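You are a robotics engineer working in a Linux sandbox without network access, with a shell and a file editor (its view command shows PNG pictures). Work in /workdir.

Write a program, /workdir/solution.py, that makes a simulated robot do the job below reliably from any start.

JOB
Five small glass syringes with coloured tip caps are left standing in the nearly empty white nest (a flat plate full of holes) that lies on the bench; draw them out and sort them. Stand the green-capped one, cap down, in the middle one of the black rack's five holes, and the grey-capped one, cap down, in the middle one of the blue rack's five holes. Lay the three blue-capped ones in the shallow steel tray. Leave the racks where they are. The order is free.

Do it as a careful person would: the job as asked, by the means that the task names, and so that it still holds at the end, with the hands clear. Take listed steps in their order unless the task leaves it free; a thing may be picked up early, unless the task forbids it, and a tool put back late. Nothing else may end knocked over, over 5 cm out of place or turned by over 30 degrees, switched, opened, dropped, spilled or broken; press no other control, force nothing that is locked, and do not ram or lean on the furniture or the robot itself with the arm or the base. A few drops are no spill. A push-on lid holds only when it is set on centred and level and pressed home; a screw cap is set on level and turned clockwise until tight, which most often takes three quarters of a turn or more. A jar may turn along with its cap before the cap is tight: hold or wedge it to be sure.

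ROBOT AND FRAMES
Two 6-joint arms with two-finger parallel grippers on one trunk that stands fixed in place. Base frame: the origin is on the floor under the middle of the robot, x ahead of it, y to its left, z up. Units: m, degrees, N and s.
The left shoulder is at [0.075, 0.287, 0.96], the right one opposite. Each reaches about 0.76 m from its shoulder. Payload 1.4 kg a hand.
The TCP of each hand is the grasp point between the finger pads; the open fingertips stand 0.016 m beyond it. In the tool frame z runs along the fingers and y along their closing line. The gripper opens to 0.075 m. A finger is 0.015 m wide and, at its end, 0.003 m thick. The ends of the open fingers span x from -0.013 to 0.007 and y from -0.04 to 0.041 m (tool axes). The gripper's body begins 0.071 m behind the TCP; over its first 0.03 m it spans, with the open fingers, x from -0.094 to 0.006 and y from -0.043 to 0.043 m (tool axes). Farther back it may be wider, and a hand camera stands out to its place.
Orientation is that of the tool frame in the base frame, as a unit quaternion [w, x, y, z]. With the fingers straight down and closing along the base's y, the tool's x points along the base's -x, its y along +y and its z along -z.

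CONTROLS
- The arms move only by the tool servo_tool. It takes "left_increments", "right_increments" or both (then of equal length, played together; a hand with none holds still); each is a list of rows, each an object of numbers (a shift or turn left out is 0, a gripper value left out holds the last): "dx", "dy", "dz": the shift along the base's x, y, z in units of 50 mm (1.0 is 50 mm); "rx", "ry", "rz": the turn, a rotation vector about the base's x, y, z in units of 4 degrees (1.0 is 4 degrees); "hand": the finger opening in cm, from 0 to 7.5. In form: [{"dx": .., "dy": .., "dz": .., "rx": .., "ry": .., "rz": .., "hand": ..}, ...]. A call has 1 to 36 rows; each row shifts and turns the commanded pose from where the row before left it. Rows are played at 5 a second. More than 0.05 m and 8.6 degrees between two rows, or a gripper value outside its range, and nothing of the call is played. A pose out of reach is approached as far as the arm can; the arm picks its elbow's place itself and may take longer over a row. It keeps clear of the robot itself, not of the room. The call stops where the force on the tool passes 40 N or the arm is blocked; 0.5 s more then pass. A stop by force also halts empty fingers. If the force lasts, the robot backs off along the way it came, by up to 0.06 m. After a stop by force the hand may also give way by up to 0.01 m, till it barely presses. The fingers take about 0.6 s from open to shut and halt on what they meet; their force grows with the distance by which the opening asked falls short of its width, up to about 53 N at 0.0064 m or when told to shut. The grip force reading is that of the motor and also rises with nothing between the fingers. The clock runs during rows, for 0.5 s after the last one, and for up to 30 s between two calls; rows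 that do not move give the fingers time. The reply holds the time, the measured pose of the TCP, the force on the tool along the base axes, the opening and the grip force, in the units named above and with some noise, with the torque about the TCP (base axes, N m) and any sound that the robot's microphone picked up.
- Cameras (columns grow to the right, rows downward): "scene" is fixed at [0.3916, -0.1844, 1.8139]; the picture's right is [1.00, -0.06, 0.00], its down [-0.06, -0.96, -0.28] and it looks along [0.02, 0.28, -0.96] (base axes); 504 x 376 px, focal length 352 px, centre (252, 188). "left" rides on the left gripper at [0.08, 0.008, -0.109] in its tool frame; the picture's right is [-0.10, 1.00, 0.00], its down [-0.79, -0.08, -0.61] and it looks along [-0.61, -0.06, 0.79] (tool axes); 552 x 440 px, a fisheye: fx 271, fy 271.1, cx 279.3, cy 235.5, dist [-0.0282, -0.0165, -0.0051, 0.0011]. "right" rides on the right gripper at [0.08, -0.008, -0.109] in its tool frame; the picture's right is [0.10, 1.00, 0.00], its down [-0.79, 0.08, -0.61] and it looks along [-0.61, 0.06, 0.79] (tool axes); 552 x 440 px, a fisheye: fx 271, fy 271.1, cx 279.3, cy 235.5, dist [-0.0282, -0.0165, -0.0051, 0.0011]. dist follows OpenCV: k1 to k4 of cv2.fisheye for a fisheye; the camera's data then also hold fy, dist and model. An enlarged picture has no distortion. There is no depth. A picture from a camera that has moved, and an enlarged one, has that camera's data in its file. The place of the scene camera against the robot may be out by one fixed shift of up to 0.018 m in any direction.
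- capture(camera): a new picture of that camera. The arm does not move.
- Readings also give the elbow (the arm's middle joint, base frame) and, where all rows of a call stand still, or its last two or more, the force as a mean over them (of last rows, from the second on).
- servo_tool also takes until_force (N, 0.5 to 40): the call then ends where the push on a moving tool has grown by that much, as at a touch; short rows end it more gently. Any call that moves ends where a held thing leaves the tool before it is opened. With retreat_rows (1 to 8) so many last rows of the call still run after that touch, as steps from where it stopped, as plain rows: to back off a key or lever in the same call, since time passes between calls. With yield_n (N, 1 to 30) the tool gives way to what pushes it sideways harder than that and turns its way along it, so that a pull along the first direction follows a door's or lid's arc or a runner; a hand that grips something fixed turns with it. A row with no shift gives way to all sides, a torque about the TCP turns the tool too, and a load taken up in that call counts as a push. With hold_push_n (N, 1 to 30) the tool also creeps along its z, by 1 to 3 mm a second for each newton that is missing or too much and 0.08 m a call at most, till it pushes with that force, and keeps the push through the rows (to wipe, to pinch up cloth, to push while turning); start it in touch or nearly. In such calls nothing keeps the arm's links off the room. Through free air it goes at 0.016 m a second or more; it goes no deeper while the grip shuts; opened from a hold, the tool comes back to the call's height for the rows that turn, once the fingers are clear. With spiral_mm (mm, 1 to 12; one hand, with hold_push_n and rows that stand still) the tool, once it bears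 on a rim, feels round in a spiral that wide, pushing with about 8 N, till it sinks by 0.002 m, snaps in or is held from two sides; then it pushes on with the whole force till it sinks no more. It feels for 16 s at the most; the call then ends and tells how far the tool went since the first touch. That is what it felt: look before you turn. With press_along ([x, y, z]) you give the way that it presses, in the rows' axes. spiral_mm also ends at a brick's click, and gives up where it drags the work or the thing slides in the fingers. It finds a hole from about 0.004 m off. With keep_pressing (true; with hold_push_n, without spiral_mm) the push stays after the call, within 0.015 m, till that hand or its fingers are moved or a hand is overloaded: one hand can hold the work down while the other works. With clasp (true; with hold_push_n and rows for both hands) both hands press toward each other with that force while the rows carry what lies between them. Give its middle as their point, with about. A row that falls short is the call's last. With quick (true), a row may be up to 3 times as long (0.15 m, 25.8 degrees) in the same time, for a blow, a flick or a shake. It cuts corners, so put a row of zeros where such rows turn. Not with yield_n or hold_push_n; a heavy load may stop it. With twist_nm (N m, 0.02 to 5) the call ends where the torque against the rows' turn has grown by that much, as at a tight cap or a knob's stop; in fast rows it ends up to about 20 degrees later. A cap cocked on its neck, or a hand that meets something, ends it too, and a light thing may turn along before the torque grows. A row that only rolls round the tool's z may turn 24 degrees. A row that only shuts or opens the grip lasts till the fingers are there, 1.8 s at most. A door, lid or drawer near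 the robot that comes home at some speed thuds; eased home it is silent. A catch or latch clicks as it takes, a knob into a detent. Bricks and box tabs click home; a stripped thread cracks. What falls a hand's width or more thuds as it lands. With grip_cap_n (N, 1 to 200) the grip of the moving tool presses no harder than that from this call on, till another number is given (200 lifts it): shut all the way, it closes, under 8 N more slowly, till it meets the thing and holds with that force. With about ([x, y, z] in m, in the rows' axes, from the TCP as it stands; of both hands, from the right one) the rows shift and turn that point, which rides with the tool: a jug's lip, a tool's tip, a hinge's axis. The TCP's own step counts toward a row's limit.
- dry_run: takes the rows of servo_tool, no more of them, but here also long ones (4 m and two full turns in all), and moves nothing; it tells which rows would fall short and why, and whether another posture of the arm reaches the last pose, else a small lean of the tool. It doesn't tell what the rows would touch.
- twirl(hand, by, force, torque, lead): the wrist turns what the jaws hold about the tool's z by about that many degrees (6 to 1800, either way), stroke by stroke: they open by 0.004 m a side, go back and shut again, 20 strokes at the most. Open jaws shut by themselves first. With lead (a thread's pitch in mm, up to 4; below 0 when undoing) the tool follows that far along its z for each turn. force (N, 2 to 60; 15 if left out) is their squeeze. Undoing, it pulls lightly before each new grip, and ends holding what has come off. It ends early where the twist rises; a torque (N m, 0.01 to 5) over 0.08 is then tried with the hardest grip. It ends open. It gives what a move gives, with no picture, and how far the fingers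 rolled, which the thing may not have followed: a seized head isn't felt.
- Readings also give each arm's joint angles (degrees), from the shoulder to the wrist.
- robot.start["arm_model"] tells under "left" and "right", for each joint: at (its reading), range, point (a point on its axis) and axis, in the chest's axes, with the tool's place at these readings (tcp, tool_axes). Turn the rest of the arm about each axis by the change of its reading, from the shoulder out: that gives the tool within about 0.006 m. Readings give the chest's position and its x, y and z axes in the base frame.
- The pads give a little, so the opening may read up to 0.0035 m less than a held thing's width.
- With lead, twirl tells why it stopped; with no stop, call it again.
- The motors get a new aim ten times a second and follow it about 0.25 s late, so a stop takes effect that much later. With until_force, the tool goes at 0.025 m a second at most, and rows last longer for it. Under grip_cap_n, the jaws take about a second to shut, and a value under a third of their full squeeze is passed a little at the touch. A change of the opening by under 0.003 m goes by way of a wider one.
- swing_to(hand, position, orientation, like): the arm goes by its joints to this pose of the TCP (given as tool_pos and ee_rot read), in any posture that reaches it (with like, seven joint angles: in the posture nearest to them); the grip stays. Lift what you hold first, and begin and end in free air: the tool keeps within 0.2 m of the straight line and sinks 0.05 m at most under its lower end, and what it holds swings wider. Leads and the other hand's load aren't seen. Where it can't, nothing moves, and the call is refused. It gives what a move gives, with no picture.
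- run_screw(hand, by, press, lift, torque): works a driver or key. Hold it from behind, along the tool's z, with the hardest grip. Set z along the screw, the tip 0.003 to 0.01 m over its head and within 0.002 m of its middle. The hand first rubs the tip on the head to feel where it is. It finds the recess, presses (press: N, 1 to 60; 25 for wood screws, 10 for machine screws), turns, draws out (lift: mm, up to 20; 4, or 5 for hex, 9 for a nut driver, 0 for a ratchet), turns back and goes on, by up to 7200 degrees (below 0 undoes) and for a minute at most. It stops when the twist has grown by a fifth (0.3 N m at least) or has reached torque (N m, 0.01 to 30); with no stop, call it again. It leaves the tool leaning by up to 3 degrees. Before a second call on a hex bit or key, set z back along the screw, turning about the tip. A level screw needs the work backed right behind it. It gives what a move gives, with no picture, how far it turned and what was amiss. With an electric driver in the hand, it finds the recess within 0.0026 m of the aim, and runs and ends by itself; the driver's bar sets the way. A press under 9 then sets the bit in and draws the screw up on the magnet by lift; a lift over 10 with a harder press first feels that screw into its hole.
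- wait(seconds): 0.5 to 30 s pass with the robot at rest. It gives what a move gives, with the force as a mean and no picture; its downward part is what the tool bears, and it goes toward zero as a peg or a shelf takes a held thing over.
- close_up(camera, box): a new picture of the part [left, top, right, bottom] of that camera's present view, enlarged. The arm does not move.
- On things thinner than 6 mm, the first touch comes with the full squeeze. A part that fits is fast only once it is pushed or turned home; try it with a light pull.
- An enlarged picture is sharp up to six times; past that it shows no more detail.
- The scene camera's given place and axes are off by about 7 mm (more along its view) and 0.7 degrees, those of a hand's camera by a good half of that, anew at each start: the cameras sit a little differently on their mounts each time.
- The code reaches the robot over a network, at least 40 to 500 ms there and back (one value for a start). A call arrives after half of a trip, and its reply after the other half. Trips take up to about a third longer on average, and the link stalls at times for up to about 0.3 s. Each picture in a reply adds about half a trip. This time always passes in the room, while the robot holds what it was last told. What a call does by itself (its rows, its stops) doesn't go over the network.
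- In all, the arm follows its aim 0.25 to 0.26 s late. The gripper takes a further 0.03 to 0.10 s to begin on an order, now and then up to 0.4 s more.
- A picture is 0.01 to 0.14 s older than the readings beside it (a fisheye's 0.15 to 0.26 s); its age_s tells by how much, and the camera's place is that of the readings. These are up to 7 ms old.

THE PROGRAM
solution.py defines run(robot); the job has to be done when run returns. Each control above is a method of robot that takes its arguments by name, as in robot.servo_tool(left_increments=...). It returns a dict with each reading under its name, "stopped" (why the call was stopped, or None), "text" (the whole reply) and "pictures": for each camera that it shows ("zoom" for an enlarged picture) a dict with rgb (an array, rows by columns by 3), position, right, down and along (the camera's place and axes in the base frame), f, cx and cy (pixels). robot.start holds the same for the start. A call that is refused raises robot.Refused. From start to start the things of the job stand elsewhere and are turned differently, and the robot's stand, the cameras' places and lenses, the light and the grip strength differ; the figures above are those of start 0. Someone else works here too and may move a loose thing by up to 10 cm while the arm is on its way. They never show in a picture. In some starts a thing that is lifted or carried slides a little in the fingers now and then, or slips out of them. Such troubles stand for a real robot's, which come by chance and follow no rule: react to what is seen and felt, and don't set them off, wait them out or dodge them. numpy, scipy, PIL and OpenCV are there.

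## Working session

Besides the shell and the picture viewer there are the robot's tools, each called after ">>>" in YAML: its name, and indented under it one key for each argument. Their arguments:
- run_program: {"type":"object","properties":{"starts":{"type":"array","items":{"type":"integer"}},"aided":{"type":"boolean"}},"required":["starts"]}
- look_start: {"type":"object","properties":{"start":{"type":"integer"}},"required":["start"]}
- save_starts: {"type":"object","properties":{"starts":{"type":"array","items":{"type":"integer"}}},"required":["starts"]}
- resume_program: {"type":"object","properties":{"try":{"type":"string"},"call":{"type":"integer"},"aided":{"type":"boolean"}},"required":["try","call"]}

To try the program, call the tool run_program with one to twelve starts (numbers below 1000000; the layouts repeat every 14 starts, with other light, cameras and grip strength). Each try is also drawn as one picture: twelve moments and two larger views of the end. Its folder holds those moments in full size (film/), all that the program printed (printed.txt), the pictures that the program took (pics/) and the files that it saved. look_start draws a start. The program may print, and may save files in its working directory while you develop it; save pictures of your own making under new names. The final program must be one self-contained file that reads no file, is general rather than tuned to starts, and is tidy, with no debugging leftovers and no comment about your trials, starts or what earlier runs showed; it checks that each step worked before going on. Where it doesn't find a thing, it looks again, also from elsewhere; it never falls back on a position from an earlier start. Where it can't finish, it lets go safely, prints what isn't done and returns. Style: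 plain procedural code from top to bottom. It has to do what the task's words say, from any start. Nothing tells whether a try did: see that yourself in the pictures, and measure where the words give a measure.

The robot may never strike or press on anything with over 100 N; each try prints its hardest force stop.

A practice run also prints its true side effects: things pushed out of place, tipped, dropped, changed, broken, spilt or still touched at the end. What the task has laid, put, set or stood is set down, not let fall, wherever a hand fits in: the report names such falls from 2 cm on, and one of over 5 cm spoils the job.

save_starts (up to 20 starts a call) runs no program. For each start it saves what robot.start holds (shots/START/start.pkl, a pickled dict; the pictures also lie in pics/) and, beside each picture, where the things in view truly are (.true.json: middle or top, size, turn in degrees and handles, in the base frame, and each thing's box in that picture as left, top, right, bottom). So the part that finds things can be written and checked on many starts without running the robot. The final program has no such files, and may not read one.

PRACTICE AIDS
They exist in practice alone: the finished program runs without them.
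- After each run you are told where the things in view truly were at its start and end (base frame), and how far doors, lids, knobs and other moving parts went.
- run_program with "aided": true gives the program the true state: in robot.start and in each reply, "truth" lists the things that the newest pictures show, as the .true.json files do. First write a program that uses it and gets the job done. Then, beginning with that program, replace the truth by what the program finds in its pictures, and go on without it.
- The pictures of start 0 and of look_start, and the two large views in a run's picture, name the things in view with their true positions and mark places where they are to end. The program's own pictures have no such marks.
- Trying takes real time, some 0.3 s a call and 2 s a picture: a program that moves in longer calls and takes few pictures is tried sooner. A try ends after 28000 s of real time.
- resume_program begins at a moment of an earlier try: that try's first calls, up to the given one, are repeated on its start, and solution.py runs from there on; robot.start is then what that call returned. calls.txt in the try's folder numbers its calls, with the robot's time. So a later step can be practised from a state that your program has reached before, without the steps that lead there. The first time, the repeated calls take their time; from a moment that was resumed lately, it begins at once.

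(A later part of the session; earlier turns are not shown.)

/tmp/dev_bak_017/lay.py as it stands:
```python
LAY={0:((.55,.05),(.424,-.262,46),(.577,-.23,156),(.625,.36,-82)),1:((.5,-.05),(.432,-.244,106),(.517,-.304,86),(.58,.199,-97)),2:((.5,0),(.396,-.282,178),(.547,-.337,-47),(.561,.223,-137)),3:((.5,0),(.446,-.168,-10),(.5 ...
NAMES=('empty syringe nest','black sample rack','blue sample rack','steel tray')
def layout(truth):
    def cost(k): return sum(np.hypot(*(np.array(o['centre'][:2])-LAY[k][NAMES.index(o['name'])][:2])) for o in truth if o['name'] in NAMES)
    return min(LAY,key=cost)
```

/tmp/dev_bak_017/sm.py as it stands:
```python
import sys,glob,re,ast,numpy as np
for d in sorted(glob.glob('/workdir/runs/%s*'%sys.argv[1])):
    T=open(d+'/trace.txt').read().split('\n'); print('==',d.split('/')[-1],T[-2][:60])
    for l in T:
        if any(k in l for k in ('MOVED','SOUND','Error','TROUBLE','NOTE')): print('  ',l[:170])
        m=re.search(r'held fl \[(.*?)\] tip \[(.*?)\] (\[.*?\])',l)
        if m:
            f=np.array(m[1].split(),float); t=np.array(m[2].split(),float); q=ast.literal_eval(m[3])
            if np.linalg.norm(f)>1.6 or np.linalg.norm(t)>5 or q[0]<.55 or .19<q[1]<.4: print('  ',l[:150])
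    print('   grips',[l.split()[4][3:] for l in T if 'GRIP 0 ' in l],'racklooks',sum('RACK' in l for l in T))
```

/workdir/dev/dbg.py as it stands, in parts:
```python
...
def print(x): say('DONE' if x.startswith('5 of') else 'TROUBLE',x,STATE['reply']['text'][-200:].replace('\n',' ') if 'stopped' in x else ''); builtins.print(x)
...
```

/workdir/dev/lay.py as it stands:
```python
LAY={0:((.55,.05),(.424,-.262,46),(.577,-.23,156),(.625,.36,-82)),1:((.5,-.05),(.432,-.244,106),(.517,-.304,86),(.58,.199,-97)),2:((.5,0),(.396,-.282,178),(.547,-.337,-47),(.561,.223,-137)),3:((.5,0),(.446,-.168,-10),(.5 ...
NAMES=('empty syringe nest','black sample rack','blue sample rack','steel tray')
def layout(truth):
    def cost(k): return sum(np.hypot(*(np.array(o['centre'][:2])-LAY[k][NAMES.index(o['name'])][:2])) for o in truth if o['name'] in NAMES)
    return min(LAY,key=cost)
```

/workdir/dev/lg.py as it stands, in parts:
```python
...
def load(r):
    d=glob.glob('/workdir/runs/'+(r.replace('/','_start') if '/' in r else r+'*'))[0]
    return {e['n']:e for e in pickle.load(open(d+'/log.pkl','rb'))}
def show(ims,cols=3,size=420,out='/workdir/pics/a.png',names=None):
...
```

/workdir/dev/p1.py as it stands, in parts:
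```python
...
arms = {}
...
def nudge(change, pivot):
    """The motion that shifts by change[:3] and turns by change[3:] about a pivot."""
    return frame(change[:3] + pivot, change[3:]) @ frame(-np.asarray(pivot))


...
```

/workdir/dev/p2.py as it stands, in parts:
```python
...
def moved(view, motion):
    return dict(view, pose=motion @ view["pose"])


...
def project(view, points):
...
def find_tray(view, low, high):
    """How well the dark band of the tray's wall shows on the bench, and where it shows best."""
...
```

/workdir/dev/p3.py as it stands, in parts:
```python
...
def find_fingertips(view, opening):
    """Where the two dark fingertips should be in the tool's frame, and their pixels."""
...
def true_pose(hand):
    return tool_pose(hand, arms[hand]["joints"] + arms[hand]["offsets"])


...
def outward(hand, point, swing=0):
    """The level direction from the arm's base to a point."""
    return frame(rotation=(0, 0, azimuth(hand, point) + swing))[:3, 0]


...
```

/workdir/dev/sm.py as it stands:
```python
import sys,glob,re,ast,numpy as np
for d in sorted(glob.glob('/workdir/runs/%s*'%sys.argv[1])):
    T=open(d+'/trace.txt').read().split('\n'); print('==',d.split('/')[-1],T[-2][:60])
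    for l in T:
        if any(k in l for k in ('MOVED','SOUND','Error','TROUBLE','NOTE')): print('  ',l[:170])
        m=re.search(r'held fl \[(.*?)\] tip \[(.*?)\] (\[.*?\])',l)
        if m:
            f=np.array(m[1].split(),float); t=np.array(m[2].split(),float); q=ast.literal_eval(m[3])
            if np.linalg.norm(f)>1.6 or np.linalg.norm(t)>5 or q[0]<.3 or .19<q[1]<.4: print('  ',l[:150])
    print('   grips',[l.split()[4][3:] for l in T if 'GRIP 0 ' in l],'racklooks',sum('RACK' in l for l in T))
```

>>> run_program:
  starts: [214,14,15,16,17,19,20,21]
  aided: true

```text
start 214: the program ran to its end; ended at 365 s after 193 calls; force stops 0; side effects: none; picture: runs/018_start214/film.png
truly, at the start (base frame, m): green capped syringe middle [0.425, -0.128, 0.832], turned -90.0 degrees; black sample rack hole 3 top [0.377, -0.383, 0.805], turned 101.0 degrees; grey capped syringe middle [0.475, -0.111, 0.832], turned -90.0 degrees; blue sample rack hole 3 top [0.472, -0.308, 0.805], turned -84.0 degrees; blue capped syringe middle [0.425, -0.024, 0.832], turned -90.0 degrees; steel tray middle [0.5, 0.278, 0.809], turned 20.0 degrees; blue capped syringe middle [0.455, -0.007, 0.832], turned -90.0 degrees; blue capped syringe middle [0.485, -0.024, 0.832], turned -90.0 degrees; black sample rack middle [0.377, -0.383, 0.817], turned 101.0 degrees; empty syringe nest middle [0.45, -0.05, 0.808], turned -90.0 degrees; blue sample rack middle [0.472, -0.308, 0.817], turned -84.0 degrees; green pot lid middle [0.625, -0.38, 0.879], turned -90.0 degrees; quality sample pot middle [0.625, -0.38, 0.841], turned -90.0 degrees
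truly, at the end (base frame, m): green capped syringe middle [0.376, -0.383, 0.837], turned -130.0 degrees; black sample rack hole 3 top [0.377, -0.383, 0.805], turned 101.0 degrees; grey capped syringe middle [0.471, -0.308, 0.837], turned -116.0 degrees; blue sample rack hole 3 top [0.472, -0.308, 0.805], turned -84.0 degrees; blue capped syringe middle [0.486, 0.282, 0.81], turned -92.0 degrees; steel tray middle [0.5, 0.278, 0.809], turned 20.0 degrees; blue capped syringe middle [0.467, 0.257, 0.81], turned -95.0 degrees; blue capped syringe middle [0.516, 0.311, 0.81], turned -87.0 degrees; black sample rack middle [0.377, -0.383, 0.817], turned 101.0 degrees; batch record pad middle [0.36, 0.65, 0.804], turned -87.0 degrees; blue sample rack middle [0.472, -0.308, 0.817], turned -84.0 degrees; pre-inked stamp middle [0.485, 0.62, 0.833], turned -84.0 degrees; green start button middle [0.58, 0.568, 0.86], slid to -0.0 (shut 0.0, open 0.004); green pot lid middle [0.625, -0.38, 0.879], turned -90.0 degrees; leak tester lid middle [0.626, 0.64, 0.914], turned to -0.0 degrees (shut 0.0, open 105.0); quality sample pot middle [0.625, -0.38, 0.841], turned -90.0 degrees
truly, parts that move: green start button slides from 0 (shut) to 4 (open) mm: -0 at the start, -0 to -0 on the way, -0 at the end; red emergency stop button slides from 0 (shut) to 7 (open) mm: 0 at the start, 0 to 0 on the way, 0 at the end; row lifter switch turns from -45 (shut) to 45 (open) degrees: 45 at the start, 45 to 45 on the way, 45 at the end; leak tester lid turns from 0 (shut) to 105 (open) degrees: -0 at the start, -0 to -0 on the way, -0 at the end
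5 of 5 syringes are sorted.

start 14: the program ran to its end; ended at 311 s after 189 calls; force stops 0; side effects: none; picture: runs/018_start14/film.png
truly, at the start (base frame, m): green capped syringe middle [0.525, -0.028, 0.832], turned -90.0 degrees; black sample rack hole 3 top [0.424, -0.262, 0.805], turned 46.0 degrees; grey capped syringe middle [0.575, -0.011, 0.832], turned -90.0 degrees; blue sample rack hole 3 top [0.577, -0.23, 0.805], turned 156.0 degrees; blue capped syringe middle [0.525, 0.076, 0.832], turned -90.0 degrees; steel tray middle [0.625, 0.36, 0.809], turned -82.0 degrees; blue capped syringe middle [0.555, 0.093, 0.832], turned -90.0 degrees; blue capped syringe middle [0.585, 0.076, 0.832], turned -90.0 degrees; black sample rack middle [0.424, -0.262, 0.817], turned 46.0 degrees; empty syringe nest middle [0.55, 0.05, 0.808], turned -90.0 degrees; blue sample rack middle [0.577, -0.23, 0.817], turned 156.0 degrees
truly, at the end (base frame, m): green capped syringe middle [0.423, -0.263, 0.837], turned -115.0 degrees; black sample rack hole 3 top [0.424, -0.262, 0.805], turned 46.0 degrees; grey capped syringe middle [0.578, -0.23, 0.837], turned -95.0 degrees; blue sample rack hole 3 top [0.577, -0.23, 0.805], turned 156.0 degrees; blue capped syringe middle [0.624, 0.378, 0.81], turned -81.0 degrees; steel tray middle [0.625, 0.36, 0.809], turned -82.0 degrees; blue capped syringe middle [0.627, 0.342, 0.81], turned -84.0 degrees; blue capped syringe middle [0.635, 0.313, 0.81], turned -90.0 degrees; row lifter switch middle [0.462, -0.645, 0.888], turned to 45.0 degrees (shut -45.0, open 45.0); black sample rack middle [0.424, -0.262, 0.817], turned 46.0 degrees; batch record pad middle [0.46, 0.75, 0.804],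 turned -87.0 degrees
truly, parts that move: row lifter switch turns from -45 (shut) to 45 (open) degrees: 45 at the start, 45 to 45 on the way, 45 at the end; nest stops switch turns from -45 (shut) to 45 (open) degrees: -45 at the start, -45 to -45 on the way, -45 at the end; red emergency stop button slides from 0 (shut) to 7 (open) mm: 0 at the start, 0 to 0 on the way, 0 at the end; blue reset button slides from 0 (shut) to 4 (open) mm: -0 at the start, -0 to -0 on the way, -0 at the end; green start button slides from 0 (shut) to 4 (open) mm: -0 at the start, -0 to -0 on the way, -0 at the end
5 of 5 syringes are sorted.

start 15: the program ran to its end; ended at 355 s after 248 calls; force stops 0; side effects: none; picture: runs/018_start15/film.png
truly, at the start (base frame, m): green capped syringe middle [0.475, -0.128, 0.832], turned -90.0 degrees; black sample rack hole 3 top [0.432, -0.244, 0.805], turned 106.0 degrees; grey capped syringe middle [0.525, -0.111, 0.832], turned -90.0 degrees; blue sample rack hole 3 top [0.517, -0.304, 0.805], turned 86.0 degrees; blue capped syringe middle [0.475, -0.024, 0.832], turned -90.0 degrees; steel tray middle [0.58, 0.199, 0.809], turned -97.0 degrees; blue capped syringe middle [0.505, -0.007, 0.832], turned -90.0 degrees; blue capped syringe middle [0.535, -0.024, 0.832], turned -90.0 degrees; black sample rack middle [0.432, -0.244, 0.817], turned 106.0 degrees; empty syringe nest middle [0.5, -0.05, 0.808], turned -90.0 degrees; blue sample rack middle [0.517, -0.304, 0.817], turned 86.0 degrees
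truly, at the end (base frame, m): green capped syringe middle [0.432, -0.244, 0.837], turned -104.0 degrees; black sample rack hole 3 top [0.432, -0.244, 0.805], turned 106.0 degrees; grey capped syringe middle [0.516, -0.304, 0.837], turned -114.0 degrees; blue sample rack hole 3 top [0.517, -0.304, 0.805], turned 86.0 degrees; blue capped syringe middle [0.475, -0.024, 0.832], turned -90.0 degrees; steel tray middle [0.58, 0.199, 0.809], turned -97.0 degrees; blue capped syringe middle [0.505, -0.007, 0.832], turned -90.0 degrees; blue capped syringe middle [0.535, -0.024, 0.832], turned -90.0 degrees; batch record pad middle [0.41, 0.65, 0.804], turned -87.0 degrees; black sample rack middle [0.432, -0.244, 0.817], turned 106.0 degrees; row lifter switch middle [0.412, -0.745, 0.888], turned to 45.0 degrees (shut -45.0, open 45.0); blue sample rack middle [0.517, -0.304, 0.817], turned 86.0 degrees; pre-inked stamp middle [0.535, 0.62, 0.833], turned -84.0 degrees; red emergency stop button middle [0.507, -0.745, 0.907], slid to 0.0 (shut 0.0, open 0.007); nest stops switch middle [0.412, -0.835, 0.888], turned to -45.0 degrees (shut -45.0, open 45.0)
truly, parts that move: green start button slides from 0 (shut) to 4 (open) mm: -0 at the start, -0 to -0 on the way, -0 at the end; row lifter switch turns from -45 (shut) to 45 (open) degrees: 45 at the start, 45 to 45 on the way, 45 at the end; red emergency stop button slides from 0 (shut) to 7 (open) mm: 0 at the start, 0 to 0 on the way, 0 at the end; nest stops switch turns from -45 (shut) to 45 (open) degrees: -45 at the start, -45 to -45 on the way, -45 at the end
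deliver: the left fingertips were not seen
deliver: the left fingertips were not seen
deliver: the left fingertips were not seen
deliver: the left fingertips were not seen
Not done: a blue-capped syringe is not in the tray.
deliver: the left fingertips were not seen
deliver: the left fingertips were not seen
deliver: the left fingertips were not seen
deliver: the left fingertips were not seen
Not done: a blue-capped syringe is not in the tray.
deliver: the left fingertips were not seen
deliver: the left fingertips were not seen
deliver: the left fingertips were not seen
deliver: the left fingertips were not seen
Not done: a blue-capped syringe is not in the tray.
2 of 5 syringes are sorted.

start 16: the program ran to its end; ended at 311 s after 181 calls; force stops 0; side effects: none; picture: runs/018_start16/film.png
truly, at the start (base frame, m): green capped syringe middle [0.475, -0.078, 0.832], turned -90.0 degrees; black sample rack hole 3 top [0.396, -0.282, 0.805], turned 178.0 degrees; grey capped syringe middle [0.525, -0.061, 0.832], turned -90.0 degrees; blue sample rack hole 3 top [0.547, -0.337, 0.805], turned -47.0 degrees; blue capped syringe middle [0.475, 0.026, 0.832], turned -90.0 degrees; steel tray middle [0.561, 0.223, 0.809], turned -137.0 degrees; blue capped syringe middle [0.505, 0.043, 0.832], turned -90.0 degrees; blue capped syringe middle [0.535, 0.026, 0.832], turned -90.0 degrees; black sample rack middle [0.396, -0.282, 0.817], turned 178.0 degrees; empty syringe nest middle [0.5, 0.0, 0.808], turned -90.0 degrees; blue sample rack middle [0.547, -0.337, 0.817], turned -47.0 degrees; green pot lid middle [0.675, -0.33, 0.879], turned -90.0 degrees
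truly, at the end (base frame, m): green capped syringe middle [0.396, -0.281, 0.837], turned -115.0 degrees; black sample rack hole 3 top [0.396, -0.282, 0.805], turned 178.0 degrees; grey capped syringe middle [0.547, -0.337, 0.837], turned -123.0 degrees; blue sample rack hole 3 top [0.547, -0.337, 0.805], turned -47.0 degrees; blue capped syringe middle [0.524, 0.196, 0.81], turned -99.0 degrees; steel tray middle [0.561, 0.223, 0.809], turned -137.0 degrees; blue capped syringe middle [0.576, 0.252, 0.81], turned -96.0 degrees; blue capped syringe middle [0.549, 0.22, 0.81], turned -97.0 degrees; black sample rack middle [0.396, -0.282, 0.817], turned 178.0 degrees; row lifter switch middle [0.412, -0.695, 0.888], turned to 45.0 degrees (shut -45.0, open 45.0); blue sample rack middle [0.547, -0.337, 0.817], turned -47.0 degrees
truly, parts that move: row lifter switch turns from -45 (shut) to 45 (open) degrees: 45 at the start, 45 to 45 on the way, 45 at the end; red emergency stop button slides from 0 (shut) to 7 (open) mm: 0 at the start, 0 to 0 on the way, 0 at the end; nest stops switch turns from -45 (shut) to 45 (open) degrees: -45 at the start, -45 to -45 on the way, -45 at the end; green start button slides from 0 (shut) to 4 (open) mm: -0 at the start, -0 to -0 on the way, -0 at the end
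5 of 5 syringes are sorted.

start 17: the program ran to its end; ended at 342 s after 191 calls; force stops 0; side effects: none; picture: runs/018_start17/film.png
truly, at the start (base frame, m): green capped syringe middle [0.475, -0.078, 0.832], turned -90.0 degrees; black sample rack hole 3 top [0.446, -0.168, 0.805], turned -10.0 degrees; grey capped syringe middle [0.525, -0.061, 0.832], turned -90.0 degrees; blue sample rack hole 3 top [0.549, -0.344, 0.805], turned -21.0 degrees; blue capped syringe middle [0.475, 0.026, 0.832], turned -90.0 degrees; steel tray middle [0.464, 0.293, 0.809], turned 125.0 degrees; blue capped syringe middle [0.505, 0.043, 0.832], turned -90.0 degrees; blue capped syringe middle [0.535, 0.026, 0.832], turned -90.0 degrees; black sample rack middle [0.446, -0.168, 0.817], turned -10.0 degrees; empty syringe nest middle [0.5, 0.0, 0.808], turned -90.0 degrees; blue sample rack middle [0.549, -0.344, 0.817], turned -21.0 degrees; green pot lid middle [0.675, -0.33, 0.879], turned -90.0 degrees
truly, at the end (base frame, m): green capped syringe middle [0.446, -0.168, 0.837], turned -99.0 degrees; black sample rack hole 3 top [0.446, -0.168, 0.805], turned -10.0 degrees; grey capped syringe middle [0.548, -0.344, 0.837], turned -122.0 degrees; blue sample rack hole 3 top [0.549, -0.344, 0.805], turned -21.0 degrees; blue capped syringe middle [0.475, 0.263, 0.81], turned -93.0 degrees; steel tray middle [0.464, 0.293, 0.809], turned 125.0 degrees; blue capped syringe middle [0.448, 0.293, 0.81], turned -90.0 degrees; blue capped syringe middle [0.432, 0.326, 0.81], turned -83.0 degrees; batch record pad middle [0.41, 0.7, 0.804], turned -87.0 degrees; blue sample rack middle [0.549, -0.344, 0.817], turned -21.0 degrees; black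 sample rack middle [0.446, -0.168, 0.817], turned -10.0 degrees; pre-inked stamp middle [0.535, 0.67, 0.833], turned -84.0 degrees
truly, parts that move: row lifter switch turns from -45 (shut) to 45 (open) degrees: 45 at the start, 45 to 45 on the way, 45 at the end; red emergency stop button slides from 0 (shut) to 7 (open) mm: 0 at the start, 0 to 0 on the way, 0 at the end; nest stops switch turns from -45 (shut) to 45 (open) degrees: -45 at the start, -45 to -45 on the way, -45 at the end; blue reset button slides from 0 (shut) to 4 (open) mm: -0 at the start, -0 to -0 on the way, -0 at the end; green start button slides from 0 (shut) to 4 (open) mm: -0 at the start, -0 to -0 on the way, -0 at the end; left cupboard door turns from 0 (shut) to 100 (open) degrees: 0 at the start, 0 to 0 on the way, 0 at the end; leak tester lid turns from 0 (shut) to 105 (open) degrees: -0 at the start, -0 to -0 on the way, -0 at the end
5 of 5 syringes are sorted.

start 19: the program ran to its end; ended at 287 s after 175 calls; force stops 0; side effects: none; picture: runs/018_start19/film.png
truly, at the start (base frame, m): green capped syringe middle [0.475, -0.128, 0.832], turned -90.0 degrees; black sample rack hole 3 top [0.398, -0.25, 0.805], turned -139.0 degrees; grey capped syringe middle [0.525, -0.111, 0.832], turned -90.0 degrees; blue sample rack hole 3 top [0.581, -0.329, 0.805], turned -77.0 degrees; blue capped syringe middle [0.475, -0.024, 0.832], turned -90.0 degrees; steel tray middle [0.42, 0.234, 0.809], turned -45.0 degrees; blue capped syringe middle [0.505, -0.007, 0.832], turned -90.0 degrees; blue capped syringe middle [0.535, -0.024, 0.832], turned -90.0 degrees; black sample rack middle [0.398, -0.25, 0.817], turned -139.0 degrees; empty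 syringe nest middle [0.5, -0.05, 0.808], turned -90.0 degrees; blue sample rack middle [0.581, -0.329, 0.817], turned -77.0 degrees; green pot lid middle [0.675, -0.38, 0.879], turned -90.0 degrees; quality sample pot middle [0.675, -0.38, 0.841], turned -90.0 degrees
truly, at the end (base frame, m): green capped syringe middle [0.398, -0.249, 0.837], turned -103.0 degrees; black sample rack hole 3 top [0.398, -0.25, 0.805], turned -139.0 degrees; grey capped syringe middle [0.58, -0.329, 0.837], turned -115.0 degrees; blue sample rack hole 3 top [0.581, -0.329, 0.805], turned -77.0 degrees; blue capped syringe middle [0.406, 0.235, 0.81], turned -98.0 degrees; steel tray middle [0.42, 0.234, 0.809], turned -45.0 degrees; blue capped syringe middle [0.421, 0.206, 0.81], turned -102.0 degrees; blue capped syringe middle [0.387, 0.264, 0.81], turned -82.0 degrees; batch record pad middle [0.41, 0.65, 0.804], turned -87.0 degrees; black sample rack middle [0.398, -0.25, 0.817], turned -139.0 degrees; pre-inked stamp middle [0.535, 0.62, 0.833], turned -84.0 degrees; blue sample rack middle [0.581, -0.329, 0.817], turned -77.0 degrees; green start button middle [0.63, 0.568, 0.86], slid to -0.0 (shut 0.0, open 0.004)
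truly, parts that move: green start button slides from 0 (shut) to 4 (open) mm: -0 at the start, -0 to -0 on the way, -0 at the end; row lifter switch turns from -45 (shut) to 45 (open) degrees: 45 at the start, 45 to 45 on the way, 45 at the end; red emergency stop button slides from 0 (shut) to 7 (open) mm: 0 at the start, 0 to 0 on the way, 0 at the end; nest stops switch turns from -45 (shut) to 45 (open) degrees: -45 at the start, -45 to -45 on the way, -45 at the end; left cupboard door turns from 0 (shut) to 100 (open) degrees: 0 at the start, 0 to 0 on the way, 0 at the end
check: the syringe is not seen in the tray
5 of 5 syringes are sorted.

start 20: the program ran to its end; ended at 280 s after 177 calls; force stops 0; side effects: none; picture: runs/018_start20/film.png
truly, at the start (base frame, m): green capped syringe middle [0.475, -0.078, 0.832], turned -90.0 degrees; black sample rack hole 3 top [0.421, -0.218, 0.805], turned -84.0 degrees; grey capped syringe middle [0.525, -0.061, 0.832], turned -90.0 degrees; blue sample rack hole 3 top [0.525, -0.29, 0.805], turned -94.0 degrees; blue capped syringe middle [0.475, 0.026, 0.832], turned -90.0 degrees; steel tray middle [0.47, 0.276, 0.809], turned 45.0 degrees; blue capped syringe middle [0.505, 0.043, 0.832], turned -90.0 degrees; blue capped syringe middle [0.535, 0.026, 0.832], turned -90.0 degrees; black sample rack middle [0.421, -0.218, 0.817], turned -84.0 degrees; blue sample rack middle [0.525, -0.29, 0.817], turned -94.0 degrees; empty syringe nest middle [0.5, 0.0, 0.808], turned -90.0 degrees; green pot lid middle [0.675, -0.33, 0.879], turned -90.0 degrees
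truly, at the end (base frame, m): green capped syringe middle [0.421, -0.218, 0.837], turned -95.0 degrees; black sample rack hole 3 top [0.421, -0.218, 0.805], turned -84.0 degrees; grey capped syringe middle [0.524, -0.29, 0.837], turned -116.0 degrees; blue sample rack hole 3 top [0.525, -0.29, 0.805], turned -94.0 degrees; blue capped syringe middle [0.455, 0.278, 0.81], turned -92.0 degrees; steel tray middle [0.47, 0.276, 0.809], turned 45.0 degrees; blue capped syringe middle [0.485, 0.305, 0.81], turned -88.0 degrees; blue capped syringe middle [0.43, 0.248, 0.81], turned -96.0 degrees; row lifter switch middle [0.412, -0.695, 0.888], turned to 45.0 degrees (shut -45.0, open 45.0); batch record pad middle [0.41, 0.7, 0.804], turned -87.0 degrees; black sample rack middle [0.421, -0.218, 0.817], turned -84.0 degrees; blue sample rack middle [0.525, -0.29, 0.817], turned -94.0 degrees; pre-inked stamp middle [0.535, 0.67, 0.833], turned -84.0 degrees; green start button middle [0.63, 0.618, 0.86], slid to -0.0 (shut 0.0, open 0.004)
truly, parts that move: row lifter switch turns from -45 (shut) to 45 (open) degrees: 45 at the start, 45 to 45 on the way, 45 at the end; red emergency stop button slides from 0 (shut) to 7 (open) mm: 0 at the start, 0 to 0 on the way, 0 at the end; nest stops switch turns from -45 (shut) to 45 (open) degrees: -45 at the start, -45 to -45 on the way, -45 at the end; blue reset button slides from 0 (shut) to 4 (open) mm: -0 at the start, -0 to -0 on the way, -0 at the end; green start button slides from 0 (shut) to 4 (open) mm: -0 at the start, -0 to -0 on the way, -0 at the end; left cupboard door turns from 0 (shut) to 100 (open) degrees: 0 at the start, 0 to 0 on the way, 0 at the end
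5 of 5 syringes are sorted.

start 21: the program ran to its end; ended at 305 s after 193 calls; force stops 0; side effects: none; picture: runs/018_start21/film.png
truly, at the start (base frame, m): green capped syringe middle [0.525, -0.128, 0.832], turned -90.0 degrees; black sample rack hole 3 top [0.463, -0.318, 0.805], turned -125.0 degrees; grey capped syringe middle [0.575, -0.111, 0.832], turned -90.0 degrees; blue sample rack hole 3 top [0.578, -0.288, 0.805], turned 104.0 degrees; blue capped syringe middle [0.525, -0.024, 0.832], turned -90.0 degrees; steel tray middle [0.541, 0.199, 0.809], turned 23.0 degrees; blue capped syringe middle [0.555, -0.007, 0.832], turned -90.0 degrees; blue capped syringe middle [0.585, -0.024, 0.832], turned -90.0 degrees; black sample rack middle [0.463, -0.318, 0.817], turned -125.0 degrees; empty syringe nest middle [0.55, -0.05, 0.808], turned -90.0 degrees; blue sample rack middle [0.578, -0.288, 0.817], turned 104.0 degrees
truly, at the end (base frame, m): green capped syringe middle [0.462, -0.318, 0.837], turned -112.0 degrees; black sample rack hole 3 top [0.463, -0.318, 0.805], turned -125.0 degrees; grey capped syringe middle [0.578, -0.289, 0.837], turned -109.0 degrees; blue sample rack hole 3 top [0.578, -0.288, 0.805], turned 104.0 degrees; blue capped syringe middle [0.526, 0.198, 0.81], turned -96.0 degrees; steel tray middle [0.541, 0.199, 0.809], turned 23.0 degrees; blue capped syringe middle [0.55, 0.222, 0.81], turned -97.0 degrees; blue capped syringe middle [0.498, 0.176, 0.81], turned -101.0 degrees; black sample rack middle [0.463, -0.318, 0.817], turned -125.0 degrees; batch record pad middle [0.46, 0.65, 0.804], turned -87.0 degrees; blue sample rack middle [0.578, -0.288, 0.817], turned 104.0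 degrees; pre-inked stamp middle [0.585, 0.62, 0.833], turned -84.0 degrees; red emergency stop button middle [0.557, -0.745, 0.907], slid to 0.0 (shut 0.0, open 0.007)
truly, parts that move: row lifter switch turns from -45 (shut) to 45 (open) degrees: 45 at the start, 45 to 45 on the way, 45 at the end; red emergency stop button slides from 0 (shut) to 7 (open) mm: 0 at the start, 0 to 0 on the way, 0 at the end; nest stops switch turns from -45 (shut) to 45 (open) degrees: -45 at the start, -45 to -45 on the way, -45 at the end; green start button slides from 0 (shut) to 4 (open) mm: -0 at the start, -0 to -0 on the way, -0 at the end
5 of 5 syringes are sorted.
```

```bash
cd /workdir; python dev/sm.py 018 | grep -v "fingertips\|Not done"; grep -h " CAL " runs/01[5-8]*/trace.txt | awk '{print $4,$5,$6,$7,$8}' | tr '\n' ';' | cut -c1-3000; echo; cat > dev/t_cal.py <<'EOF'
__name__='x'
exec(open('/workdir/dev/lg.py').read())
L=load('018/15'); ims=[]
for n,e in L.items():
    if e['hand']=='left' and e['view'].get('model')!='fisheye' and e['arm']['opening']==.04 and len(ims)<4:
        arm=e['arm']; view=dict(e['view'],pose=arm['given_mount']); found=find_fingertips(view,arm['width']); im=view['rgb'].copy()
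        if found is not None:
            eye, spread = view["pose"][:3, 3], np.array([0.004] * 3 + [0.007] * 3)
            def errors(x): return np.r_[(project(moved(view, nudge(x * spread, eye)), found[0]) - found[1]).ravel(), x]
            fit=least_squares(errors,np.zeros(6)); print(n,arm['width'],fit.fun,norm(fit.fun))
            for p in found[1]: cv2.circle(im,np.int32(p).tolist(),3,(255,0,0),-1)
            for p in project(view,found[0]): cv2.circle(im,np.int32(p).tolist(),3,(0,255,0),-1)
        ims.append(im[::-1,::-1].copy())
show(ims,2,600)
EOF
python dev/t_cal.py
```

```text
== 018_start14 189 311s DONE 5 of 5 syringes are sorted. 
   174 282s MOVED empty syringe nest [-4.  2.  0.]
   grips ['152', '159', '163', '155', '159'] racklooks 12
== 018_start15 248 355s TROUBLE 2 of 5 syringes are sorted. 
   248 355s TROUBLE 2 of 5 syringes are sorted. 
   grips ['153', '157'] racklooks 13
== 018_start16 181 311s DONE 5 of 5 syringes are sorted. 
   grips ['149', '153', '161', '16', '16'] racklooks 13
== 018_start17 191 342s DONE 5 of 5 syringes are sorted. 
   80 138s   held fl [0. 0. 0.] tip [-0.9 -0.6  0.6] [0.62, 0.36] [([0.548, -0.344, 0.884], 1, 0.852)] ('RACK', [-0.7, 0.1, 51.2])
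   82 141s   held fl [ 0.   0.2 -0. ] tip [-0.7 -0.6  0.5] [0.84, 0.36] [([0.549, -0.344, 0.872], 2, 0.839)] ('RACK', [0.6, 0.3, 38.4])
   84 144s   held fl [-0. -0. -0.] tip [-0.7 -0.4  0.4] [0.7, 0.34] [([0.55, -0.344, 0.861], 1, 0.829)] ('RACK', [0.8, 0.5, 28.0])
   86 147s   held fl [0.  0.  0.1] tip [-0.6 -0.4  0.5] [0.66, 0.34] [([0.548, -0.344, 0.849], 2, 0.816)] ('RACK', [-0.8, 0.1, 15.5])
   88 149s   held fl [-0.  -0.  -0.1] tip [-0.7 -0.4  0.4] [0.58, 0.34] [([0.549, -0.344, 0.84], 1, 0.808)] ('RACK', [0.2, 0.2, 7.3])
   grips ['155', '158', '162', '162', '158'] racklooks 13
== 018_start19 175 286s DONE 5 of 5 syringes are sorted. 
   172 278s NOTE no tray in left
   172 278s TROUBLE check: the syringe is not seen in the tray 
   grips ['154', '154', '153', '156', '157'] racklooks 13
== 018_start20 177 280s DONE 5 of 5 syringes are sorted. 
   46 72s   held fl [0.  0.4 0. ] tip [-4.  -2.1  2.4] [0.65, 0.65] [([0.418, -0.219, 0.86], 2, 0.827)] ('RACK', [-0.2, 1.6, 26.2])
   48 75s   held fl [0.  0.4 0. ] tip [-4.  -2.1  2.4] [0.65, 0.65] [([0.419, -0.219, 0.845], 2, 0.813)] ('RACK', [-0.1, 2.4, 11.5])
   50 77s   held fl [0.1 0.2 0.1] tip [-4.  -2.3  2.4] [0.66, 0.65] [([0.42, -0.219, 0.84], 2, 0.808)] ('RACK', [0.1, 2.6, 6.5])
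   grips ['156', '155', '155', '158', '156'] racklooks 18
== 018_start21 193 305s DONE 5 of 5 syringes are sorted. 
   grips ['153', '155', '162', '159', '16'] racklooks 16
== 018_start214 193 365s DONE 5 of 5 syringes are sorted. 
   grips ['154', '156', '153', '154', '156'] racklooks 13
right [11.1 -2.2 10.6] ;left [ 6.8 1.3 15.;right [ 2.1 2. 19.1];left [10.5 2.9 21.6] ;right [ 0.1 1.7 21.4];left [ 5.9 3.3 14.5];right [ 8.5 1.4 12.8];left [11.9 6.8 18.6] ;right [ 5.4 2.3 11.6];left [ 3.3 5.1 20.6];right [ 3.3 1.6 20.6];left [ 3.7 1.8 14.5];right [ 7. 1.3 11.6];left [ 9.1 -0. 15.9];right [ 3.8 0.5 18.3];left [ 4.6 3.9 21.3];right [ 9.4 6.7 11.2];left [ 9.7 -0.3 18.;right [ 9.6 2.8 12.8];left [ 1.6 -0.6 23.5];right [ 3.8 5.8 15.5];left [ 4.8 -0.9 13.;right [11.1 -0.4 8.8] ;left [ 2.2 -0.2 21.3];right [ 0.9 7.8 19.2];left [ 7.8 -1.7 7.8];right [10.2 4. 7.1] ;left [ 2.3 -1. 18.1];right [ 4. -3.6 10.8];left [ 7.5 1.3 20.8];right [9.8 1.1 7.2] ;left [-1.5 2.7 15.8] ;right [ 5.5 1.9 16.6];left [ 8.8 -3.9 21.7];right [ 1.9 6.8 16.9];left [ 3.2 0.3 22.3];right [ 2. -0.6 17.7];left [ 4. 3.7 19.;right [4.3 4.7 9.7] ;left [12.4 2.8 18.6] ;right [ 2.6 1. 17.1];left [ 1.9 -3. 21.5];right [ 8.6 -0.5 14.7];left [ 5.2 3.7 10.7];right [14.2 0.5 10. ];left [ 8.4 0.2 11.;right [ 7.1 -2.1 11.5];left [ 0.5 2.8 15.2];right [ 8.9 -1.5 11.3];left [ 2.3 1.5 24.9];right [ 8.1 4.8 19.5];left [ 7.3 3.4 14.5];right [ 1.9 5.3 20.;left [ 6.6 4.2 18.7];right [ 3.1 -0.7 14.2];right [10.4 -2.5 15.5] ;left [ 8.9 -0.4 16.5];right [ 8.5 1.7 13.1];left [ 5.7 2.3 18.4];right [ 3.2 4.1 18.;left [ 5.6 -1. 15.9];right [ 9.4 -4.2 11.5];left [11.3 -1.9 17.1] ;right [ 1.8 4.5 20.2];left [ 3.1 -0.6 23.9];right [14.3 0.5 9.9] ;left [ 8.7 0.4 10.6];

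92 0.0401 [ 0.92  1.84 -0.9  -1.88 -4.08 -0.58  9.55  2.32  0.34 -3.65] 11.642701939291236
96 0.0401 [ 0.82  0.35 -0.8  -0.42 -3.45 -0.23  8.21  0.37  0.31 -0.88] 9.058786817412356
98 0.0401 [ 0.64  4.79 -0.59 -4.8  -0.69  0.84  5.07  4.74  0.5  -7.59] 12.405992577572333
```

View /workdir/pics/a.png

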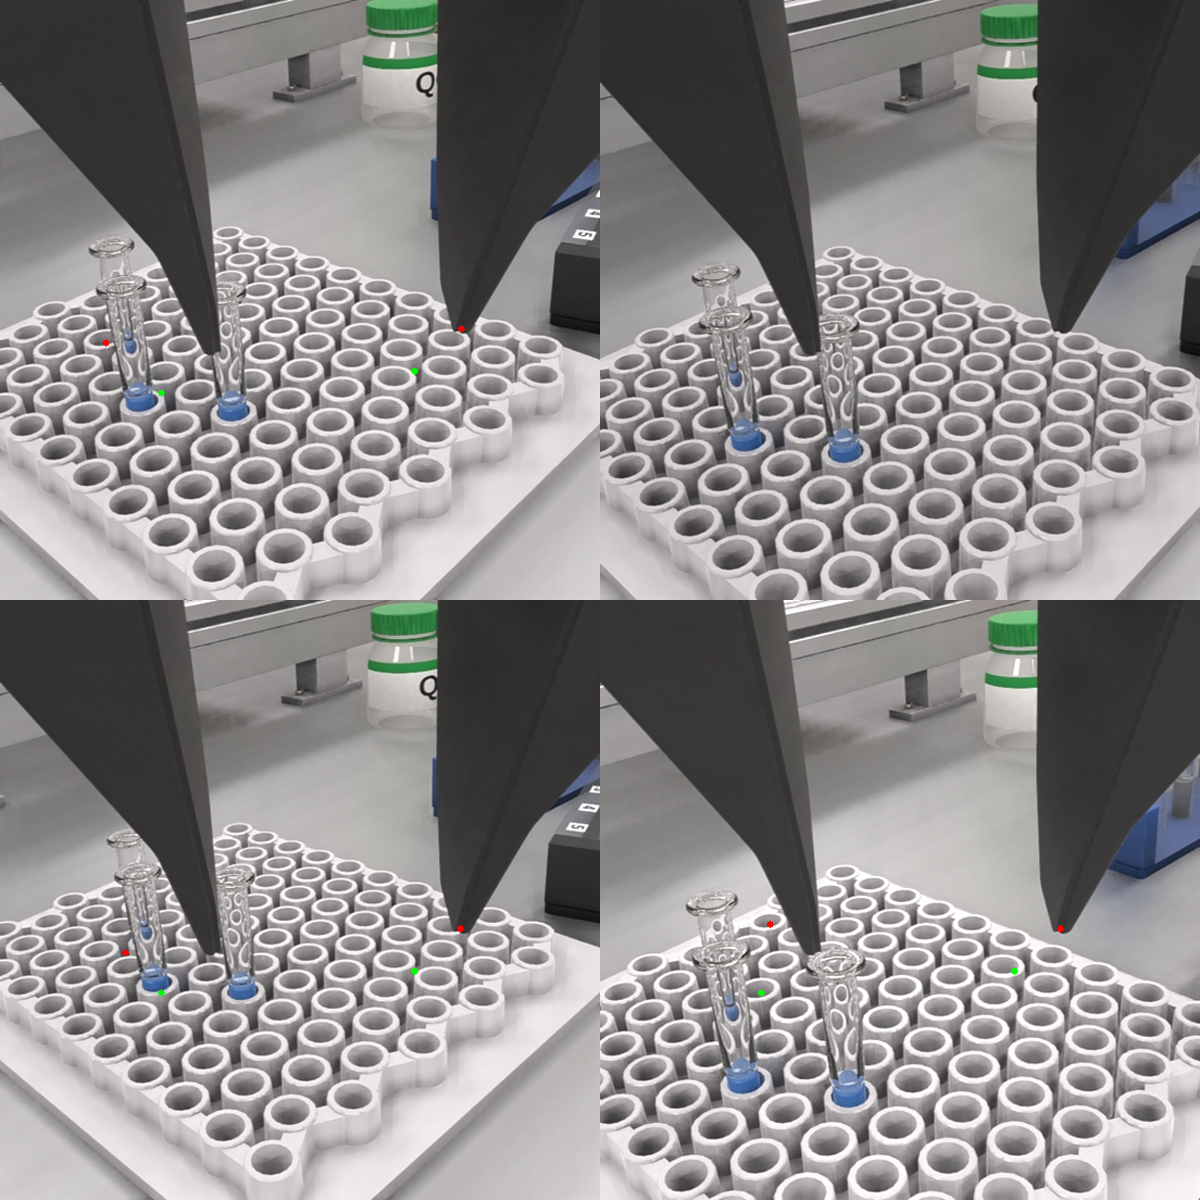

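```bash
cd /workdir; awk '$1>=158 && $1<=178' runs/018_start14/trace.txt | cut -c1-190; cat > dev/t_x.py <<'EOF'
__name__='x'
exec(open('/workdir/dev/lg.py').read())
S=[]
for d in sorted(glob.glob('/workdir/runs/018_*')):
    L=pickle.load(open(d+'/log.pkl','rb')); P=L[-1]['places']; row=[]
    for e in L:
        if e['hand']=='left' and e['view'].get('model')=='fisheye':
            arms['left']=e['arm']; tcp=true_pose('left')[:3,3]; m=(tcp+.04*outward('left',tcp))[:2]
            if norm(tcp[:2]-P['tray'][:2,3])<.09:
                s,p=find_tray(e['view'],m-.21,m+.21); row.append('%s%.2f'%('H' if e['arm']['held'] else '',s))
    print(d[-7:],*row)
L=load('018/19'); show([L[n]['view']['rgb'][::-1,::-1].copy() for n in (172,174)],2,550)
EOF
python dev/t_x.py
```

```text
158 255s GRIP 0.026 0.0259 0.1
159 257s   move l goal [649.6 339.2 868.2] err [-1.9 -0.8  3.6] dq [-0.03, -0.4, -0.14, 0.79, -0.13, 0.05] w 0.0259
160 259s   move l goal [649.8 339.2 941.9] err [-1.6 -0.5 -4.5] dq [0.01, -0.27, 1.35, -0.55, -0.16, -0.02] w 0.0259
161 261s   move l goal [599.9 352.6 950. ] err [-0.7 -0.3 -5.2] dq [0.02, 1.0, -0.93, 1.02, -0.13, -0.06] w 0.0259
162 261s SPOT left tray [608.4, 356.2] 95
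162 261s CAPS [[605.4, 308.1], [597.6, 335.7]]
163 266s   move l goal [472.8  75.5 950. ] err [-1.1 -0.7 -0.9] dq [-0.17, 0.04, 0.08, 0.06, 0.16, -0.37] w 0.075
164 266s   adopt nest tcp [472.   74.9 947.8] off [-0.2  0.3  0.3  2.4 -2.   3.4] place [534.4  42.8] 0.3
165 266s   adopt nest tcp [471.4  74.9 947.8] off [-0.2  0.3  0.2  2.6 -2.1  3.4] place [533.7  42.9] 0.3
165 266s STOCK {63: 'blue'}
165 266s PLAN 63 [40.  0.]
166 271s   move l goal [507.1  69.7 899.7] err [-0.2  0.1 -1.6] dq [0.05, 0.18, 0.02, -0.03, -0.14, -0.11] w 0.0454
167 271s   adopt nest tcp [506.1  70.  898.7] off [-0.3  0.2  0.2  2.7 -2.   3.7] place [533.9  43.9] 0.3
167 271s STOCK {63: 'blue'}
168 274s   move l goal [507.2  70.7 887.7] err [ 0.  -0.1 -1. ] dq [-0.03, 0.28, -0.34, 0.38, 0.09, -0.11] w 0.0258
169 274s   adopt nest tcp [506.3  70.9 886.4] off [-0.3  0.2  0.2  2.7 -2.2  3.7] place [534.   43.8] 0.3
170 276s   move l goal [507.4  70.5 859.7] err [ 2.3 -2.7  2.1] dq [-0.08, -0.09, 0.16, -1.09, -0.21, -0.12] w 0.0261
171 276s   adopt nest tcp [508.9  68.6 861.4] off [-0.2  0.1  0.2  2.7 -2.1  3.6] place [534.6  42.3] 0.3
172 279s GRIP 0 0.0159 11.0
173 279s   adopt nest tcp [505.9  70.1 858.9] off [-0.2  0.2  0.2  2.7 -2.1  3.6] place [534.6  42.3] 0.3
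174 282s MOVED empty syringe nest [-4.  2.  0.]
174 282s   move l goal [505.9  70.1 893.9] err [-2.1  0.4 -0.9] dq [-0.08, -0.25, 0.5, -0.06, 0.02, 0.02] w 0.0159
175 284s   move l goal [505.9  70.1 941.7] err [-0.7  1.5 -0.7] dq [0.14, 0.02, -0.04, 0.4, -0.06, -0.14] w 0.0159
176 284s   held fl [0.1 0.  0.1] tip [-0.3  0.1  0.4] [0.89, 0.69] [([0.523, 0.077, 0.913], 1, 0.881)]
177 288s   move l goal [573.9 352.6 941. ] err [ 1.4 -0.2  0.2] dq [-0.08, 0.24, -0.35, 0.01, 0.08, 0.16] w 0.0159
178 288s SPOT left tray [609.3, 356.5] 95
178 288s CAPS [[604.2, 308.6], [596.3, 335.8]]
178 288s FOOT [571.5 364.2] 1
start14 H0.90 H0.90 0.85 H0.89 H0.88 0.84 H0.85 H0.85 0.80
start15
start16 H0.86 H0.96 0.77 H0.83 H0.79 0.72 H0.74 H0.80 0.65
start17 H0.75 H0.78 0.74 H0.77 H0.81 0.70 H0.72 H0.83 0.64
start19 H0.78 H0.89 0.65 H0.76 H0.75 0.58 H0.72 H0.81 0.53 0.60
start20 H0.78 H0.84 0.73 H0.77 H0.78 0.65 H0.72 H0.78 0.60
start21 H0.83 H0.89 0.73 H0.83 H0.81 0.65 H0.79 H0.81 0.63
tart214 H0.74 H0.81 0.69 H0.73 H0.82 0.63 H0.68 H0.65 0.59
```

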